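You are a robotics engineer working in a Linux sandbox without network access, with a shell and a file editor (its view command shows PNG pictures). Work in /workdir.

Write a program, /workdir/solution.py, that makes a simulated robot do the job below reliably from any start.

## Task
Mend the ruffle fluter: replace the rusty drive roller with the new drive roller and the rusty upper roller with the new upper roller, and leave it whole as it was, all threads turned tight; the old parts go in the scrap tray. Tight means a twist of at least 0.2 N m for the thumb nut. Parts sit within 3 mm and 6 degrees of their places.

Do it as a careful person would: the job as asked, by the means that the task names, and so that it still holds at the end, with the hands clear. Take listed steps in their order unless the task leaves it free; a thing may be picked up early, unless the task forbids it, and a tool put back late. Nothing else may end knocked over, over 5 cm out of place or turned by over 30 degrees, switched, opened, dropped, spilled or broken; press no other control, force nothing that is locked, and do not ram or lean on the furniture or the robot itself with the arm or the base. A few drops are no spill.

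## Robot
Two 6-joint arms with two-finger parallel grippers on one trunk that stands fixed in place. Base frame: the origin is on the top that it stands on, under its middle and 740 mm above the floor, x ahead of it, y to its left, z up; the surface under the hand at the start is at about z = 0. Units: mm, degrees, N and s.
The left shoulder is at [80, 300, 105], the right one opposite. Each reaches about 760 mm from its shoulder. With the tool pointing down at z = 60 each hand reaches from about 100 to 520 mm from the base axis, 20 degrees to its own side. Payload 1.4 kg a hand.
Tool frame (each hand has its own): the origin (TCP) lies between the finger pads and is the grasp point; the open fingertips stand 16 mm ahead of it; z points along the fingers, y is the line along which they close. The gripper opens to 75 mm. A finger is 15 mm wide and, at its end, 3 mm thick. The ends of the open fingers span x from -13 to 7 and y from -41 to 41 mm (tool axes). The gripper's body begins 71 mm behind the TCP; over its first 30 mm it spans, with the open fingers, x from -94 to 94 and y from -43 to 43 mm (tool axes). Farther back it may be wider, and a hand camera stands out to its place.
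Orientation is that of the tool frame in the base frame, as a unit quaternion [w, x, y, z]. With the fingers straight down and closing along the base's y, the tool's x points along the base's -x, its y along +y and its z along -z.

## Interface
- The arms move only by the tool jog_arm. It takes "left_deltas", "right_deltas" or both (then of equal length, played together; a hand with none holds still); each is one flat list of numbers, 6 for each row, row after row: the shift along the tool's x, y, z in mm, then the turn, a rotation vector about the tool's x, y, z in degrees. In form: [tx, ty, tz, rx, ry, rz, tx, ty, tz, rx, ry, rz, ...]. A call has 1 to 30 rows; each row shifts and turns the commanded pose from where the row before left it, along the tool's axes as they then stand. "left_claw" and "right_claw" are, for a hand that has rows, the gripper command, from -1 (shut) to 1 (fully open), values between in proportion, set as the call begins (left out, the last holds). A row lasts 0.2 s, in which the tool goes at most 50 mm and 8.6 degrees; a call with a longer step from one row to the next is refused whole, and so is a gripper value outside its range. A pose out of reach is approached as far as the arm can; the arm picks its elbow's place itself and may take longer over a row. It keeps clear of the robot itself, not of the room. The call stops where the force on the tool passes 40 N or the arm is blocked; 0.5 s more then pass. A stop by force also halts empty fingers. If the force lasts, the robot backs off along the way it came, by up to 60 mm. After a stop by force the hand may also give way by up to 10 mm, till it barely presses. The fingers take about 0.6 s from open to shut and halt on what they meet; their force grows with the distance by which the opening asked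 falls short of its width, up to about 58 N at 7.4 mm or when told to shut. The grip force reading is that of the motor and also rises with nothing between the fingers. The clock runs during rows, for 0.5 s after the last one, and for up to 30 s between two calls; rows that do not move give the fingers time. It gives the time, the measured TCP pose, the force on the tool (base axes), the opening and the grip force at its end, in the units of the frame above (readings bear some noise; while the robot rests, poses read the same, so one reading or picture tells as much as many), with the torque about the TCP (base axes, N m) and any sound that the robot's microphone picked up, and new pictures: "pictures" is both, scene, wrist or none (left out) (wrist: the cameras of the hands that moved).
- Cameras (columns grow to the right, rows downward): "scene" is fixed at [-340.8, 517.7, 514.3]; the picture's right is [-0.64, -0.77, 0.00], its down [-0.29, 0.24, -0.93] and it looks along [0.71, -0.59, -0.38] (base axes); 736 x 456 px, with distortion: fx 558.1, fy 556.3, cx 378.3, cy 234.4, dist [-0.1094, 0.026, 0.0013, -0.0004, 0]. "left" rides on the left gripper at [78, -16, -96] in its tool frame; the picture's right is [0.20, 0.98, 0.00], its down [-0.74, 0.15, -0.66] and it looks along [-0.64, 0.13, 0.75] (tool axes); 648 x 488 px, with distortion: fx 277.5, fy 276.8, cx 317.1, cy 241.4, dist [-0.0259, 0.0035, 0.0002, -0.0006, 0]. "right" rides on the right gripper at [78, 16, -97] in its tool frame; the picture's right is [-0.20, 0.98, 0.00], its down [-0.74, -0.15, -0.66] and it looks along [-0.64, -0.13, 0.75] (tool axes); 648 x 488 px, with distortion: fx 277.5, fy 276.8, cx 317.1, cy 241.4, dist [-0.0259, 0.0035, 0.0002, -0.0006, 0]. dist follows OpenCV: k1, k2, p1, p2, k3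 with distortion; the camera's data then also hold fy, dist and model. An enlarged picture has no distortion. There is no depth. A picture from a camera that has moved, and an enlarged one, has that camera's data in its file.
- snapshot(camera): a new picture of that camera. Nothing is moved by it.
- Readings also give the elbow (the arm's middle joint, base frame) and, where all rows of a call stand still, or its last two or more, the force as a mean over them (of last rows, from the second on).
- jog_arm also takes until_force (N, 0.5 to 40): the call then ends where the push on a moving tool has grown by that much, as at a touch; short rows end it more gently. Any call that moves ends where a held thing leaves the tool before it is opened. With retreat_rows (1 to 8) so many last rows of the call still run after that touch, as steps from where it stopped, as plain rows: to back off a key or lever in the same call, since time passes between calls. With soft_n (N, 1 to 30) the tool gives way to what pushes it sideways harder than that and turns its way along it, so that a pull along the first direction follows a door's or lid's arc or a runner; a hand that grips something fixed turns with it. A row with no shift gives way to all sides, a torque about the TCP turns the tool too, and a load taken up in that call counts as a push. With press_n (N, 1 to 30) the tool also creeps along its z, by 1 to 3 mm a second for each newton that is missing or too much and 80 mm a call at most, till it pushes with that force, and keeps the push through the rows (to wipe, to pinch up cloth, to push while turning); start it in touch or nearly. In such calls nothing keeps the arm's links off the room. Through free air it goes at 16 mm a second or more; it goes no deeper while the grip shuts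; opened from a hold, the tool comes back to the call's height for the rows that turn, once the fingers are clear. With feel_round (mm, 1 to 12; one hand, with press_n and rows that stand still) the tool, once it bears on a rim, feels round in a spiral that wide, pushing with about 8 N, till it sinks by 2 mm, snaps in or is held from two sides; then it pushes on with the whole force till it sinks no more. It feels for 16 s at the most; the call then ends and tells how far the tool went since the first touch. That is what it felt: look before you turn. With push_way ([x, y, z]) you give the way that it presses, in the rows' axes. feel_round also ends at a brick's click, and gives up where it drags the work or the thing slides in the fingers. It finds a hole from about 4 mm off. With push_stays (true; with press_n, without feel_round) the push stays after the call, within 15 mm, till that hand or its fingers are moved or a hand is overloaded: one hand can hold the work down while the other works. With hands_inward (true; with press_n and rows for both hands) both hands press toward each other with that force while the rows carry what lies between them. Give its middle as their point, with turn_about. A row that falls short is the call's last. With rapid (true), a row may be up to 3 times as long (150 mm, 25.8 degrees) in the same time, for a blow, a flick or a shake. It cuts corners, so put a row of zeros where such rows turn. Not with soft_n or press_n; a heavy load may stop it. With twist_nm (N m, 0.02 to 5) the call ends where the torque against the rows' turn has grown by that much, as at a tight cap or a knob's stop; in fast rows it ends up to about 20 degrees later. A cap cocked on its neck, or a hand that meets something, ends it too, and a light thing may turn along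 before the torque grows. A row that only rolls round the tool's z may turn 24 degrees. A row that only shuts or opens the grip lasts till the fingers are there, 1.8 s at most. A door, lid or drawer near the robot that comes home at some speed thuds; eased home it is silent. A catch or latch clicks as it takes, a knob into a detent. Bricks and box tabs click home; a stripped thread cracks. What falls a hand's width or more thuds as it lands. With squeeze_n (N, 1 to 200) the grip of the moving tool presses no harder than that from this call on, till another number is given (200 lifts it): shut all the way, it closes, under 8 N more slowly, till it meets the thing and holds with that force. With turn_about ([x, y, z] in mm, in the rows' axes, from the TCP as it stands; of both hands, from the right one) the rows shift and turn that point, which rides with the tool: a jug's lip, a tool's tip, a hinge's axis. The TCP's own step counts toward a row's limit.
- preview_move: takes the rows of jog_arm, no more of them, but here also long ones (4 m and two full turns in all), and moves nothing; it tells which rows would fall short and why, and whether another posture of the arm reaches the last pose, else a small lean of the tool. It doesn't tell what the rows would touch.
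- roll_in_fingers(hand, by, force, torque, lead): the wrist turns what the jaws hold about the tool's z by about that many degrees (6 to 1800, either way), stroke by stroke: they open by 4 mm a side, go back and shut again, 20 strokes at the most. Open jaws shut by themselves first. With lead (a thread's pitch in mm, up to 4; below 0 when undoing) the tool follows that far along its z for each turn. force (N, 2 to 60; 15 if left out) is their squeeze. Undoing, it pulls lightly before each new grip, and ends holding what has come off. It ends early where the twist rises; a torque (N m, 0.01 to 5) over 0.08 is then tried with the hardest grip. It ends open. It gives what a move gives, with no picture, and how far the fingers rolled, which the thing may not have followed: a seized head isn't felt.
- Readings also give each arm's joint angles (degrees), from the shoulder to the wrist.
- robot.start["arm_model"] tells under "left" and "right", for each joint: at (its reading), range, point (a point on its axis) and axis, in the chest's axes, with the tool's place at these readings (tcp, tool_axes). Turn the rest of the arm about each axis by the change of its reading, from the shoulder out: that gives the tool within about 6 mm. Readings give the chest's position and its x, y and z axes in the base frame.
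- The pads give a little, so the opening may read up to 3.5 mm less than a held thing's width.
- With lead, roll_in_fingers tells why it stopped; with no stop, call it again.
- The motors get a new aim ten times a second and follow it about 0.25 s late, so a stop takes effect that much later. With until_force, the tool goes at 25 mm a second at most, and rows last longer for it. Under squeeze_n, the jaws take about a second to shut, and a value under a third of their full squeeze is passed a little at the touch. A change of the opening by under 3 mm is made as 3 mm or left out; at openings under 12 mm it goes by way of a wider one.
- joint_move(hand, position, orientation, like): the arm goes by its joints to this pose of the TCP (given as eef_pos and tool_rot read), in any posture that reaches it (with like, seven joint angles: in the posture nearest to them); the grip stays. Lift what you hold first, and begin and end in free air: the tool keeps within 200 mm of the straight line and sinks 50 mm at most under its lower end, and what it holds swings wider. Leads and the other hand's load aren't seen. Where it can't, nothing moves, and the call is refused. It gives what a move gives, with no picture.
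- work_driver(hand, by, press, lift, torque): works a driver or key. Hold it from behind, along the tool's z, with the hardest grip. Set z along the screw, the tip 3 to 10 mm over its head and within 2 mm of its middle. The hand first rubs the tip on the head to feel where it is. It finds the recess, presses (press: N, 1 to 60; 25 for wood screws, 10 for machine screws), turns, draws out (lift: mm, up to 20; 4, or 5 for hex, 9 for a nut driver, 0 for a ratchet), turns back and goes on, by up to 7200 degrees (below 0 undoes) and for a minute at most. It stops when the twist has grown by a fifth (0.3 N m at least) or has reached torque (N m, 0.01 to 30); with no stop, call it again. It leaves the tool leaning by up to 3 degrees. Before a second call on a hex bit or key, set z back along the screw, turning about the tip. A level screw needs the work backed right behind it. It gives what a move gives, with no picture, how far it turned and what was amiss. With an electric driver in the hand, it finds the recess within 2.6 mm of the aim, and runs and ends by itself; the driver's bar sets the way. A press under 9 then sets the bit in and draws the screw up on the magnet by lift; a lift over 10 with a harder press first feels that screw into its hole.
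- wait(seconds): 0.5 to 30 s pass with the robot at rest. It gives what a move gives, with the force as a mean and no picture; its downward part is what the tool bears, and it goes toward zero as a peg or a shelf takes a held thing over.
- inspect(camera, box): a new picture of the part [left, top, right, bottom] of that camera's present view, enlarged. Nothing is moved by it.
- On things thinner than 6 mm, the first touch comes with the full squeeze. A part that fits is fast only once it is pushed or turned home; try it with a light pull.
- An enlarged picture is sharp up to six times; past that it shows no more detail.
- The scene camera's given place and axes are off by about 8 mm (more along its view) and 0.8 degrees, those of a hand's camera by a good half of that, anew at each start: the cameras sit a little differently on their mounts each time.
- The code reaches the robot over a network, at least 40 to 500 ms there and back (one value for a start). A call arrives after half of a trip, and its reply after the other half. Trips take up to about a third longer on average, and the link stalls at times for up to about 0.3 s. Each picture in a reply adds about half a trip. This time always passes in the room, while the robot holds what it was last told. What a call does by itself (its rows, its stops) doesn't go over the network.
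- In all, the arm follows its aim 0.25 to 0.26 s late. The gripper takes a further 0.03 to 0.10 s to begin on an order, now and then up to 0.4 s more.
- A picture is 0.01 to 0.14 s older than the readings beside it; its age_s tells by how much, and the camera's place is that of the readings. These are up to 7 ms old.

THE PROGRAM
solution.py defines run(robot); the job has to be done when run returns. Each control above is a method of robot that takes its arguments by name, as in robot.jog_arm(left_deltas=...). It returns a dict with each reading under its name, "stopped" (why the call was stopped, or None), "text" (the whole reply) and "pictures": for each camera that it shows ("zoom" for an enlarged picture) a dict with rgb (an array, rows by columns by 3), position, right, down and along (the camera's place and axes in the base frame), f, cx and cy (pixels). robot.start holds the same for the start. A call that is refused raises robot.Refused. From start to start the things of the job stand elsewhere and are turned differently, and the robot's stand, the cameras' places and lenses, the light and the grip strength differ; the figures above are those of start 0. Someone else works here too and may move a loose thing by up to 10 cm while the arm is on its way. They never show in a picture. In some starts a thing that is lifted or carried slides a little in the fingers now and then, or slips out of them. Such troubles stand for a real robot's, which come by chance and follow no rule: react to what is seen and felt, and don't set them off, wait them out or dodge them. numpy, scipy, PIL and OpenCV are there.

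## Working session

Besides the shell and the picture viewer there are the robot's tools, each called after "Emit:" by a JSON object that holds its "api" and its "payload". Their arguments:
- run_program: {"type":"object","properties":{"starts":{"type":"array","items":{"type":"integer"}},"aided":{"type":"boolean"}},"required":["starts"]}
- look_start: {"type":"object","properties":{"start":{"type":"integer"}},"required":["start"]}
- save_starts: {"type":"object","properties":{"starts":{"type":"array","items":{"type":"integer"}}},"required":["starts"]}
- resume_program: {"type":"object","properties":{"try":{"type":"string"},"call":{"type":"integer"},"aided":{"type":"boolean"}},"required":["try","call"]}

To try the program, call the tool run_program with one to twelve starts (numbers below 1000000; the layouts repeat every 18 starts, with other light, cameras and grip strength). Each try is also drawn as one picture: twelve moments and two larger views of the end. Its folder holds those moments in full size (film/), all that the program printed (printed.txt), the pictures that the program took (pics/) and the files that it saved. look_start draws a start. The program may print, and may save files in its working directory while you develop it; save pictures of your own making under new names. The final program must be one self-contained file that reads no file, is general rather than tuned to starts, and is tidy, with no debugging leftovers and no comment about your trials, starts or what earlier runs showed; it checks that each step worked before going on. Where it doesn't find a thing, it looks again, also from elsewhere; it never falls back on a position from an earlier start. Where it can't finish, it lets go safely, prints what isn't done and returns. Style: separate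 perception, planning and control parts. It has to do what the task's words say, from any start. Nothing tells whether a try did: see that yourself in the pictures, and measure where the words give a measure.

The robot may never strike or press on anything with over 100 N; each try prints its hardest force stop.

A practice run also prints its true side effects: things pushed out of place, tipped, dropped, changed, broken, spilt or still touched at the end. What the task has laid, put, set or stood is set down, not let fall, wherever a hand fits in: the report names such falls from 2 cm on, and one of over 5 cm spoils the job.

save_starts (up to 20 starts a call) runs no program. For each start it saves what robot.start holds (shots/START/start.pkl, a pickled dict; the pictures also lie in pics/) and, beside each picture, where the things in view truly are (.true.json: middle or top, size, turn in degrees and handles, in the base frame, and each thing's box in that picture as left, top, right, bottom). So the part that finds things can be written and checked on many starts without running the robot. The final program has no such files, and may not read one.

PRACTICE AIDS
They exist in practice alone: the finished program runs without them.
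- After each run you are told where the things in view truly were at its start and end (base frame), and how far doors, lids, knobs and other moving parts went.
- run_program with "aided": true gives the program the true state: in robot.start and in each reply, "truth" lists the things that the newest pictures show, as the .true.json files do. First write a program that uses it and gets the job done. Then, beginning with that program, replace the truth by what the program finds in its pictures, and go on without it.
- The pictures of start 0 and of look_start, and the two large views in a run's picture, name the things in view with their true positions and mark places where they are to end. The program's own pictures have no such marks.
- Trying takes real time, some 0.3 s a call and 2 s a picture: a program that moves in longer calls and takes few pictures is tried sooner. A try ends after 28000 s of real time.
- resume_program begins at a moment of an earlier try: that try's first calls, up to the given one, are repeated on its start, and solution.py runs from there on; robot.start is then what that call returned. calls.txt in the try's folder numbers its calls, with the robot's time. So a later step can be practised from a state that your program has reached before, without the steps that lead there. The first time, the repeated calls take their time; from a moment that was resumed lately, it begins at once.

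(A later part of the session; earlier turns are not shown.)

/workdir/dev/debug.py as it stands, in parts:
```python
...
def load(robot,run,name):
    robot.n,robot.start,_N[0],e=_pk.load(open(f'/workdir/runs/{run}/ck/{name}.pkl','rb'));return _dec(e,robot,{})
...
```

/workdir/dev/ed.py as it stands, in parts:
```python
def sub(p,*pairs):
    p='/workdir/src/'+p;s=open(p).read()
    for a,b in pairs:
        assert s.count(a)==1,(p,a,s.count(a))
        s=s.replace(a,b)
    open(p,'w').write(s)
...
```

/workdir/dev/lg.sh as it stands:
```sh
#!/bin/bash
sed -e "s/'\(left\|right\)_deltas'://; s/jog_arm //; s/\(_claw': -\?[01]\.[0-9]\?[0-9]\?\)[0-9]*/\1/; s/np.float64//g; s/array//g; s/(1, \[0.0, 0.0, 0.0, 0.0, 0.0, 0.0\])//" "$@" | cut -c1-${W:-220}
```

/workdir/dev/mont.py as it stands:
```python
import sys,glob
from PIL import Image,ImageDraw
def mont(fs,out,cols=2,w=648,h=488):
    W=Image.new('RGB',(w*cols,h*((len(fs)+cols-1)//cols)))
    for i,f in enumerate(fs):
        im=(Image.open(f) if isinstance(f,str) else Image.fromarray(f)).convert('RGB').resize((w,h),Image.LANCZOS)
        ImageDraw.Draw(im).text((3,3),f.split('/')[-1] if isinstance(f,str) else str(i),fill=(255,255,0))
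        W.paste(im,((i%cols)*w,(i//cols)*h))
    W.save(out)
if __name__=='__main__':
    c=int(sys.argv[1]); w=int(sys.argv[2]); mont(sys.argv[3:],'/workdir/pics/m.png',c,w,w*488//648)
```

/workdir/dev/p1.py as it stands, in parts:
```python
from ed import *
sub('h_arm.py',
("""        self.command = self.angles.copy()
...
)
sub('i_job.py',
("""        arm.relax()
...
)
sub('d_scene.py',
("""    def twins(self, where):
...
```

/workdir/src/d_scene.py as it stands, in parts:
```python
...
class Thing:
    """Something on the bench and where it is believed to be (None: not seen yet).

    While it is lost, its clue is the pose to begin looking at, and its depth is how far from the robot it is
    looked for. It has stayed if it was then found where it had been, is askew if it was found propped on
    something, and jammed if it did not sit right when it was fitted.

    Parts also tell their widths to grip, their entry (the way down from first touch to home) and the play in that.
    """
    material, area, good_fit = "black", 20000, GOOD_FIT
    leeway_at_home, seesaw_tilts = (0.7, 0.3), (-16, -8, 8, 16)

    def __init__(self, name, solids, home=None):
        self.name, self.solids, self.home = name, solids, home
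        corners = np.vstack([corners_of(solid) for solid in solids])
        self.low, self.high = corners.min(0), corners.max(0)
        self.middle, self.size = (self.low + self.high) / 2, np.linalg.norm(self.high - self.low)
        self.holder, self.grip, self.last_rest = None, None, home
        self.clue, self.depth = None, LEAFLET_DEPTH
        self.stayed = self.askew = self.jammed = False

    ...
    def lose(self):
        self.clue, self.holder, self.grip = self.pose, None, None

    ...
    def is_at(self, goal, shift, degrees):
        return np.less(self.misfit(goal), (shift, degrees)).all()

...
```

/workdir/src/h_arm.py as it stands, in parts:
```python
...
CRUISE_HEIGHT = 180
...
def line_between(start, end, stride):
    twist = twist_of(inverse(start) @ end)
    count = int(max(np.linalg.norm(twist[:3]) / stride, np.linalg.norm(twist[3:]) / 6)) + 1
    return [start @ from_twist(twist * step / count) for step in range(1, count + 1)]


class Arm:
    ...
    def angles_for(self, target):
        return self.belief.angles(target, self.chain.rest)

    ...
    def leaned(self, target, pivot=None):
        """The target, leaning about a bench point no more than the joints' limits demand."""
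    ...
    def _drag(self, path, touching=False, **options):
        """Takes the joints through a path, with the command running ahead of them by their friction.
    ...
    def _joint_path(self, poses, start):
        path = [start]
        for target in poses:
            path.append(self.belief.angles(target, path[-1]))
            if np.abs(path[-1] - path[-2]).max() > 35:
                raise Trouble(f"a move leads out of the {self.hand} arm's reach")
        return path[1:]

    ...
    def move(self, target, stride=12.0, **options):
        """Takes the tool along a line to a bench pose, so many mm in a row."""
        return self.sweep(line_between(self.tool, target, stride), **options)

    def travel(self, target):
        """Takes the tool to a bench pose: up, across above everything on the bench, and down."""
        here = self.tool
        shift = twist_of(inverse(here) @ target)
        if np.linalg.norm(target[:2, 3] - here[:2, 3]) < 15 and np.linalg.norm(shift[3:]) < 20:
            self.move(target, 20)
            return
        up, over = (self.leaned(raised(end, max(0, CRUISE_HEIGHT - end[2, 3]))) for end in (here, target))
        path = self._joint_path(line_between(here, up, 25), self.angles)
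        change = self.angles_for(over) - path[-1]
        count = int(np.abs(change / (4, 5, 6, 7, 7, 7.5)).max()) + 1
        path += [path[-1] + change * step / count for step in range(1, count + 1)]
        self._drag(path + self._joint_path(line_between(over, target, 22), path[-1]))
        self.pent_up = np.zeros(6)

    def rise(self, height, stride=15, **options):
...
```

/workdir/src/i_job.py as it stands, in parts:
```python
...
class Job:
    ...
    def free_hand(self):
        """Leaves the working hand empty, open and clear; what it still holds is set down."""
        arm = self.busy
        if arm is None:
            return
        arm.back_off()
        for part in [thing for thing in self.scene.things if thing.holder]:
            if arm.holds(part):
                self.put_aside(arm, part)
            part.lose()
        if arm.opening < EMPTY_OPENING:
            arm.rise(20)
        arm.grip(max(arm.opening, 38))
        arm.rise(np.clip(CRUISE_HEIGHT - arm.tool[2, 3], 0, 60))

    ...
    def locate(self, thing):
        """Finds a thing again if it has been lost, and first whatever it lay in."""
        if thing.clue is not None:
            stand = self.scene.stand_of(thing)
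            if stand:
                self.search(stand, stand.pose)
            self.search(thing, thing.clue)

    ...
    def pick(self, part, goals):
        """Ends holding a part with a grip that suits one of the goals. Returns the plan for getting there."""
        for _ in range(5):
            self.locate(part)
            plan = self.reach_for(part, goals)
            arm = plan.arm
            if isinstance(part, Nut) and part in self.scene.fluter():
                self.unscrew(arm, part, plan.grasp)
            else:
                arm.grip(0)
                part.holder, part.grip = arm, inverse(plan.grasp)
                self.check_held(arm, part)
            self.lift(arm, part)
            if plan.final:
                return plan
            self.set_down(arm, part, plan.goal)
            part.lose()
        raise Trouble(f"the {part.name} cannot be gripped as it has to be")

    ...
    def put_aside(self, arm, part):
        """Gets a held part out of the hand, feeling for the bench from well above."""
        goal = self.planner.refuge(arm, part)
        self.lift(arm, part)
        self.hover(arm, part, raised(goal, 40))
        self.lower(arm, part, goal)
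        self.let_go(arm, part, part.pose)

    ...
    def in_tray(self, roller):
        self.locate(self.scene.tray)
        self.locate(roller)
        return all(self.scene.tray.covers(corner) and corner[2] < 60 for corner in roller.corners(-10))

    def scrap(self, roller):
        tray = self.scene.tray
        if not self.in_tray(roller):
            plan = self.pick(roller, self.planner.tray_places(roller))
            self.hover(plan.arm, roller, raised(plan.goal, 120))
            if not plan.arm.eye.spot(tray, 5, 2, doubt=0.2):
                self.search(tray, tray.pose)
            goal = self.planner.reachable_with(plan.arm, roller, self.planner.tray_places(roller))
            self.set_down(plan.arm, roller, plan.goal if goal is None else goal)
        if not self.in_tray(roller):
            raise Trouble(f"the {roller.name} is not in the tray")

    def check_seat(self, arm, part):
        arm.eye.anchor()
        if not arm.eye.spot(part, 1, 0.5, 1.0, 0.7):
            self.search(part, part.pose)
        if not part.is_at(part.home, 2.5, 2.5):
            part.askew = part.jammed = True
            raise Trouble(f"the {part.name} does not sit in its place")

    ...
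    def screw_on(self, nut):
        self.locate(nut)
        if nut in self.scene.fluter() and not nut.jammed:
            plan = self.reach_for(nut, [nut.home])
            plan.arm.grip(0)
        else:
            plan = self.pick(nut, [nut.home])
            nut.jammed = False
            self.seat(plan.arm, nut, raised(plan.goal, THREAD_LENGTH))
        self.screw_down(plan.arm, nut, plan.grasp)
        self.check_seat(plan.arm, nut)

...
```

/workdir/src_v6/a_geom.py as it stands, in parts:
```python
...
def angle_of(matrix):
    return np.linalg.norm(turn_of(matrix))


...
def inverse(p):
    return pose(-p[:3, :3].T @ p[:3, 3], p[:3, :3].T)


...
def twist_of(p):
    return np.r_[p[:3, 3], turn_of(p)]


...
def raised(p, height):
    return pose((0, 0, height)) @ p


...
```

```bash
cd /workdir; f=runs/031_start85/log.txt; grep -n '!!\|= sight\|= spot\|= transfer\|CHECK' $f | awk '/INJECT/{p=1} p' | head -50 | W=150 dev/lg.sh | cut -d: -f2-
```

```text
!! INJECT drop 0.6 11 18
!! hover a part slipped from the left hand call 312
  = sight cradle [-23.1, 265.3, 21.2] [-22.6, 264.7, 1.0, -0.0, -0.1, 20.7]  err[-1.6, 1.7, 0.5] tilt0 
  = sight new drive roller None [-58.2, 248.8, 36.1, -0.1, 0.0, 20.7]  err[-77.8, 98.9, -33.9] tilt67 
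  = sight new drive roller [-4.5, 146.0, 106.9] [-58.2, 248.8, 36.1, -0.1, 0.0, 20.7]  err[-77.8, 98.9, -33.9] tilt67 
  = sight new drive roller None [-58.2, 248.8, 36.1, -0.1, 0.0, 20.7]  err[-77.8, 98.9, -33.9] tilt67 
  = sight new drive roller None [-58.2, 248.8, 36.1, -0.1, 0.0, 20.7]  err[-77.8, 98.9, -33.9] tilt67 
  = sight new drive roller [71.3, 79.8, 17.9] [-58.2, 248.8, 36.1, -0.1, 0.0, 20.7]  err[-77.8, 98.9, -33.9] tilt67 
  = sight new drive roller [-56.7, 241.6, 36.0] [-58.2, 248.8, 36.1, -0.1, 0.0, 20.7]  err[-77.8, 98.9, -33.9] tilt67 
  = sight new drive roller [2.0, 104.8, 106.9] [-58.2, 248.8, 36.1, -0.1, 0.0, 20.7]  err[-77.8, 98.9, -33.9] tilt67 
  = sight new drive roller [47.9, 132.6, 33.4] [-58.2, 248.8, 36.1, -0.1, 0.0, 20.7]  err[-77.8, 98.9, -33.9] tilt67 
  = sight new drive roller [-40.7, 113.2, 130.0] [-58.2, 248.8, 36.1, -0.1, 0.0, 20.7]  err[-77.8, 98.9, -33.9] tilt67 
  = sight new drive roller [46.5, 141.2, 33.4] [-58.2, 248.8, 36.1, -0.1, 0.0, 20.7]  err[-77.8, 98.9, -33.9] tilt67 
  = sight new drive roller [-63.4, 259.4, 35.9] [-58.2, 248.8, 36.1, -0.1, 0.0, 20.7]  err[-77.8, 98.9, -33.9] tilt67 
  = sight new drive roller [28.6, 103.6, 106.8] [-58.2, 248.8, 36.1, -0.1, 0.0, 20.7]  err[-77.8, 98.9, -33.9] tilt67 
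  = sight new drive roller [136.9, 89.8, 17.9] [-58.2, 248.8, 36.1, -0.1, 0.0, 20.7]  err[-77.8, 98.9, -33.9] tilt67 
  = sight new drive roller None [-58.2, 248.8, 36.1, -0.1, 0.0, 20.7]  err[-77.8, 98.9, -33.9] tilt67 
  = sight new drive roller None [-58.2, 248.8, 36.1, -0.1, 0.0, 20.7]  err[-77.8, 98.9, -33.9] tilt67 
  = sight new drive roller [-54.8, 239.9, 36.1] [-58.2, 248.8, 36.1, -0.1, 0.0, 20.7]  err[-77.8, 98.9, -33.9] tilt67 
  = sight new drive roller [34.6, 95.6, 107.1] [-58.2, 248.8, 36.1, -0.1, 0.0, 20.7]  err[-77.8, 98.9, -33.9] tilt67 
  = sight new drive roller [-63.4, 259.4, 35.9] [-58.2, 248.8, 36.1, -0.1, 0.0, 20.7]  err[-77.8, 98.9, -33.9] tilt67 
  = sight new drive roller [2.5, 88.0, 131.5] [-6.8, 87.8, 133.1, 7.7, 7.8, 90.9]  err[-20.5, -53.0, 61.5] tilt67 
  = transfer (left,[0.0, 1.5, 5.8, 119.8, 119.8, -14.7],48,[0.0, 0.0, 52.0, 0.0, 0.0, 0.0],True)
  = spot new drive roller False [-6.8, 87.8, 133.1, 7.7, 7.8, 90.9]  err[-20.5, -53.0, 61.5] tilt67 
!! expect the new drive roller is not where it was call 502
  = sight new drive roller [61.0, 113.2, 18.0] [-6.8, 87.8, 133.1, 7.7, 7.8, 90.9]  err[-20.5, -53.0, 61.5] tilt67 
  = sight new drive roller [-63.4, 259.4, 35.9] [-6.8, 87.8, 133.1, 7.7, 7.8, 90.9]  err[-20.5, -53.0, 61.5] tilt67 
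  = sight new drive roller [-16.8, 140.8, 106.9] [-6.8, 87.8, 133.1, 7.7, 7.8, 90.9]  err[-20.5, -53.0, 61.5] tilt67 
  = sight new drive roller [69.2, 85.3, 17.7] [-6.8, 87.8, 133.1, 7.7, 7.8, 90.9]  err[-20.5, -53.0, 61.5] tilt67 
  = sight new drive roller [-63.1, 263.6, 35.9] [-6.8, 87.8, 133.1, 7.7, 7.8, 90.9]  err[-20.5, -53.0, 61.5] tilt67 
  = sight new drive roller [2.5, 86.2, 131.6] [-6.8, 87.8, 133.1, 7.7, 7.8, 90.9]  err[-20.5, -53.0, 61.5] tilt67 
  = sight new drive roller [31.4, 160.6, 45.7] [-6.8, 87.8, 133.1, 7.7, 7.8, 90.9]  err[-20.5, -53.0, 61.5] tilt67 
  = sight new drive roller [43.5, 121.7, 33.4] [-6.8, 87.8, 133.1, 7.7, 7.8, 90.9]  err[-20.5, -53.0, 61.5] tilt67 
  = sight new drive roller [20.0, 99.0, 106.9] [-6.8, 87.8, 133.1, 7.7, 7.8, 90.9]  err[-20.5, -53.0, 61.5] tilt67 
  = sight new drive roller [43.0, 136.5, 33.5] [-6.8, 87.8, 133.1, 7.7, 7.8, 90.9]  err[-20.5, -53.0, 61.5] tilt67 
  = sight new drive roller [-45.6, 98.2, 148.8] [-54.0, 99.6, 153.0, 21.5, 18.2, 79.1]  err[-68.6, -42.8, 78.8] tilt67 
  = transfer (left,[1.5, 2.2, 5.3, 117.6, 124.2, -40.5],48,[0.0, 0.0, 52.0, 0.0, -16.0, -0.0],True)
  = spot new drive roller False [-54.0, 99.6, 153.0, 21.5, 18.2, 79.1]  err[-68.6, -42.8, 78.8] tilt67 
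!! expect the new drive roller is not where it was call 611
  = sight scrap tray [0.2, -291.1, 16.0] [-0.0, -290.7, 0.4, -0.5, 0.3, -0.2]  err[0.0, -0.6, 0.4] tilt0 
  = sight cradle [-23.2, 265.6, 20.8] [-22.8, 264.7, 0.7, -0.3, 0.0, 20.7]  err[-1.8, 1.8, 0.2] tilt0 
  = sight yoke [-121.6, 3.7, 12.6] [-121.4, 3.5, 0.2, -0.4, -0.0, -0.1]  err[-0.4, -0.4, 0.2] tilt0 
  = sight left thumb nut [-123.0, 143.4, 17.0] [-123.0, 143.4, 0.0, 0.0, -0.0, 0.0]  err[-1.0, 0.4, 0.0] tilt0 
  = sight right thumb nut [-160.5, -144.1, 17.0] [-160.5, -144.1, 0.0, -0.0, -0.0, 15.0]  err[-0.5, -1.1, 0.0] tilt0 
  = sight rusty drive roller [-37.9, -282.8, 23.5] [-35.1, -273.0, 22.2, -3.9, 0.6, -16.1]  err[-0.8, -1.4, 0.9] tilt87 
  = sight rusty upper roller [32.3, -301.2, 19.3] [32.6, -300.9, 18.5, -0.6, 0.1, -15.6]  err[-0.4, -0.9, 0.5] tilt90 
  = sight new upper roller [16.9, 278.7, 36.1] [16.8, 278.5, 35.7, -0.3, -0.0, 20.3]  err[-0.2, 1.5, 0.7] tilt90 
  = sight new drive roller [68.1, 112.6, 17.9] [-54.0, 99.6, 153.0, 21.5, 18.2, 79.1]  err[-68.6, -42.8, 78.8] tilt67 
  = sight new drive roller [-63.6, 259.6, 35.7] [-54.0, 99.6, 153.0, 21.5, 18.2, 79.1]  err[-68.6, -42.8, 78.8] tilt67 
  = sight new drive roller [-13.9, 112.3, 106.9] [-54.0, 99.6, 153.0, 21.5, 18.2, 79.1]  err[-68.6, -42.8, 78.8] tilt67 
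```

```bash
cd /workdir; f=runs/031_start85/log.txt; grep -n '!!\|= sight new drive\|= spot\|= transfer\|CHECK\|= gauge' $f | awk '/call 611/{p=1} p' | sed -n '4,28p' | W=150 dev/lg.sh ; grep -n -B30 'sight new drive roller \[2.5, 88.0' $f | grep -o 'fit[0-9]* score [0-9.]*' | tr '\n' ' '; python3 - <<'E'
import pickle,cv2,glob
import numpy as np
fs=[]
for n in range(318,505):
    name,kw,o=pickle.load(open(f'/workdir/runs/031_start85/rec/{n:04d}.pkl','rb'))
    if name=='snapshot':
        p=next(iter(o['pictures'].values()));f=f'/tmp/s{n}.jpg';cv2.imwrite(f,cv2.imdecode(p['rgb'],1)[...,::-1]);fs.append(f)
print(len(fs));open('/tmp/fs','w').write(' '.join(fs[0:9]))
E
python3 dev/mont.py 3 500 $(cat /tmp/fs)
```

```text
1485:  = sight new drive roller [-13.9, 112.3, 106.9] [-54.0, 99.6, 153.0, 21.5, 18.2, 79.1]  err[-68.6, -42.8, 78.8] tilt67 
1508:  = sight new drive roller [49.3, 134.2, 33.4] [-54.0, 99.6, 153.0, 21.5, 18.2, 79.1]  err[-68.6, -42.8, 78.8] tilt67 
1533:  = sight new drive roller None [-54.0, 99.6, 153.0, 21.5, 18.2, 79.1]  err[-68.6, -42.8, 78.8] tilt67 
1563:  = sight new drive roller None [-54.0, 99.6, 153.0, 21.5, 18.2, 79.1]  err[-68.6, -42.8, 78.8] tilt67 
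1575:  = sight new drive roller None [-54.0, 99.6, 153.0, 21.5, 18.2, 79.1]  err[-68.6, -42.8, 78.8] tilt67 
1603:  = sight new drive roller [-13.6, 96.9, 123.8] [-4.5, 94.6, 122.1, -7.4, 9.5, -103.7]  err[-36.6, -44.1, 53.8] tilt67 
1606:  = transfer (right,[1.5, -2.2, 5.3, -117.6, 124.2, 40.5],48,[0.0, 0.0, 52.0, 0.0, -16.0, 0.0],True)
1612:  = spot new drive roller False [-4.5, 94.6, 122.1, -7.4, 9.5, -103.7]  err[-36.6, -44.1, 53.8] tilt67 
1613:!! expect the new drive roller is not where it was call 748
1645:  = sight new drive roller [65.2, 110.9, 17.8] [-4.5, 94.6, 122.1, -7.4, 9.5, -103.7]  err[-36.6, -44.1, 53.8] tilt67 
1672:  = sight new drive roller [-63.6, 259.6, 35.7] [-4.5, 94.6, 122.1, -7.4, 9.5, -103.7]  err[-36.6, -44.1, 53.8] tilt67 
1697:  = sight new drive roller [-27.9, 160.1, 106.9] [-4.5, 94.6, 122.1, -7.4, 9.5, -103.7]  err[-36.6, -44.1, 53.8] tilt67 
1720:  = sight new drive roller [35.3, 161.0, 45.4] [-4.5, 94.6, 122.1, -7.4, 9.5, -103.7]  err[-36.6, -44.1, 53.8] tilt67 
1745:  = sight new drive roller [46.2, 70.3, 31.6] [-4.5, 94.6, 122.1, -7.4, 9.5, -103.7]  err[-36.6, -44.1, 53.8] tilt67 
1770:  = sight new drive roller [-1.3, 157.0, 106.9] [-4.5, 94.6, 122.1, -7.4, 9.5, -103.7]  err[-36.6, -44.1, 53.8] tilt67 
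1795:  = sight new drive roller [32.2, 161.1, 46.4] [-4.5, 94.6, 122.1, -7.4, 9.5, -103.7]  err[-36.6, -44.1, 53.8] tilt67 
1821:  = sight new drive roller [38.5, 113.1, 47.1] [37.5, 122.1, 44.1, -18.5, -1.0, 6.3]  err[15.5, -27.9, -22.9] tilt67 
1824:  = transfer (left,[-0.0, 1.0, 5.9, 122.0, 122.0, -10.7],48,[0.0, 0.0, 52.0, 0.0, 0.0, 0.0],True)
1828:  = spot new drive roller True [24.2, 124.1, 50.2, -19.4, -0.9, 5.1]  err[3.0, -25.9, -16.7] tilt67 
1831:  = spot new drive roller True [27.2, 124.1, 52.7, -23.5, -1.2, 5.7]  err[6.1, -25.5, -13.5] tilt67 
1841:  = gauge new drive roller True [2.9, 7.8, 131.0, -1.7, 0.4, 0.1]  err[0.9, -9.7, -17.7] tilt91 grip [5.9, 0.4, 1.6, -123.2, -123.5, 8.1]
1846:  = gauge new drive roller False [1.8, 0.9, 110.2, 0.8, -0.1, -0.2]  err[-0.3, -10.6, -19.9] tilt93 grip [5.9, 0.4, 1.6, -123.2, -123.5, 8.1]
1847:!! seat the new drive roller lies badly in the hand call 837
1858:  = gauge new drive roller True [26.2, 131.3, 94.2, -25.1, -1.2, 5.0]  err[3.0, -14.3, -14.8] tilt69 grip [7.6, 0.0, 0.0, -123.4, -126.1, 5.4]
1894:  = sight new drive roller [39.2, 154.6, 40.1] [35.0, 163.0, 41.8, 9.3, 2.2, 26.6]  err[-0.8, 1.6, 3.3] tilt99 
fit456 score 0.69 fit457 score 0.68 fit458 score 0.44 fit459 score 0.37 fit460 score 0.39 fit461 score 0.84 fit462 score 0.41 fit463 score 0.41 fit464 score 0.53 fit465 score 0.43 fit466 score 0.34 fit467 score 0.46 fit468 score 0.38 fit469 score 0.17 fit470 score 0.27 fit471 score 0.32 fit472 score 0.30 fit473 score 0.39 fit474 score 0.33 fit475 score 0.34 fit476 score 0.43 fit477 score 0.41 fit478 score 0.36 fit479 score 0.32 20
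```

View /workdir/pics/m.png

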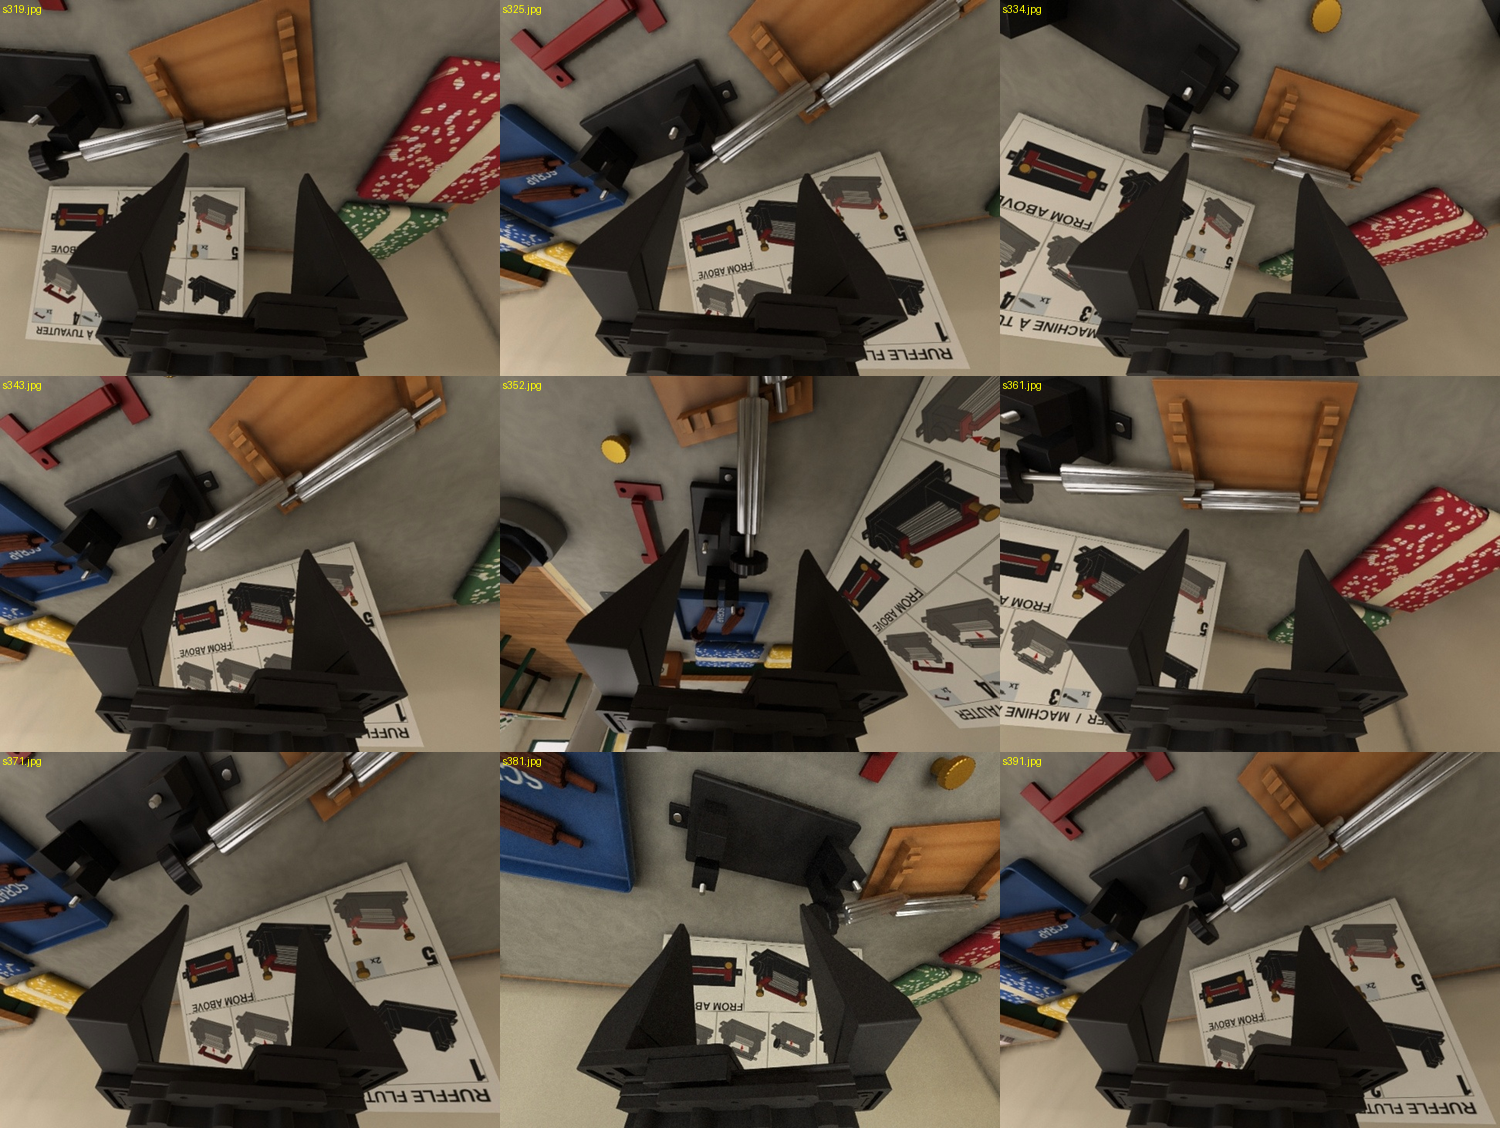

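```bash
cd /workdir/dev; cat > p2.py <<'E'
from ed import *
sub('d_scene.py',
("""    looked for. It has stayed if it was then found where it had been, is askew if it was found propped on
    something, and jammed if it did not sit right when it was fitted.
""","""    looked for. It has stayed if it was then found where it had been, is askew if it was found propped on
    something, and is to be redone if it fell from the hand or did not sit right when it was fitted.
"""),
("self.stayed = self.askew = self.jammed = False","self.stayed = self.askew = self.redo = False"),
)
sub('i_job.py',
("""                self.put_aside(arm, part)
            part.lose()
""","""                self.put_aside(arm, part)
            elif not part.is_at(part.last_rest, 10, 90):
                part.redo = True
            part.lose()
"""),
("""        for _ in range(5):
            self.locate(part)
""","""        part.redo = False
        for _ in range(5):
            self.locate(part)
"""),
("""        if not self.in_tray(roller):
            plan = ""","""        if not self.in_tray(roller) or roller.redo:
            plan = """),
("part.askew = part.jammed = True","part.askew = part.redo = True"),
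("""        if not part.is_at(part.home, 2.5, 2.5):
            plan = ""","""        if part.redo or not part.is_at(part.home, 2.5, 2.5):
            plan = """),
("and not nut.jammed:","and not nut.redo:"),
("""            nut.jammed = False
""",""),
)
sub('h_arm.py',
("""        if np.linalg.norm(target[:2, 3] - here[:2, 3]) < 15 and np.linalg.norm(shift[3:]) < 20:
            self.move(target, 20)
            return
        up, over = (self.leaned(raised(end, max(0, CRUISE_HEIGHT - end[2, 3]))) for end in (here, target))
        path = self._joint_path(line_between(here, up, 25), self.angles)
        change = self.angles_for(over) - path[-1]
        count = int(np.abs(change / (4, 5, 6, 7, 7, 7.5)).max()) + 1
        path += [path[-1] + change * step / count for step in range(1, count + 1)]
        self._drag(path + self._joint_path(line_between(over, target, 22), path[-1]))
        self.pent_up = np.zeros(6)
""","""        if np.linalg.norm(target[:2, 3] - here[:2, 3]) < 15 and angle_of(inverse(here) @ target) < 20:
            self.move(target, 20)
        else:
            up, over = (self.leaned(raised(end, max(0, CRUISE_HEIGHT - end[2, 3]))) for end in (here, target))
            path = self._joint_path(line_between(here, up, 25), self.angles)
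            change = self.angles_for(over) - path[-1]
            count = int(np.abs(change / (4, 5, 6, 7, 7, 7.5)).max()) + 1
            path += [path[-1] + change * step / count for step in range(1, count + 1)]
            self._drag(path + self._joint_path(line_between(over, target, 22), path[-1]))
        self.pent_up = np.zeros(6)
"""),
("""        shift = twist_of(inverse(here) @ target)
        if np""","""        if np"""),
)
E
python3 p2.py; grep -n "jammed\|redo" ../src/*.py | cut -c1-140; cd ..; dev/mk.sh -; rm -rf runs/00* runs/01* runs/02[0-6]*; df -h /workdir | tail -1
```

```text
../src/d_scene.py:16:    something, and is to be redone if it fell from the hand or did not sit right when it was fitted.
../src/d_scene.py:30:        self.stayed = self.askew = self.redo = False
../src/i_job.py:53:                part.redo = True
../src/i_job.py:179:        part.redo = False
../src/i_job.py:389:        if not self.in_tray(roller) or roller.redo:
../src/i_job.py:404:            part.askew = part.redo = True
../src/i_job.py:409:        if part.redo or not part.is_at(part.home, 2.5, 2.5):
../src/i_job.py:417:        if nut in self.scene.fluter() and not nut.redo:
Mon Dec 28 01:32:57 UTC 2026
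/dev/vda        252G   25G   57G  31% /
```

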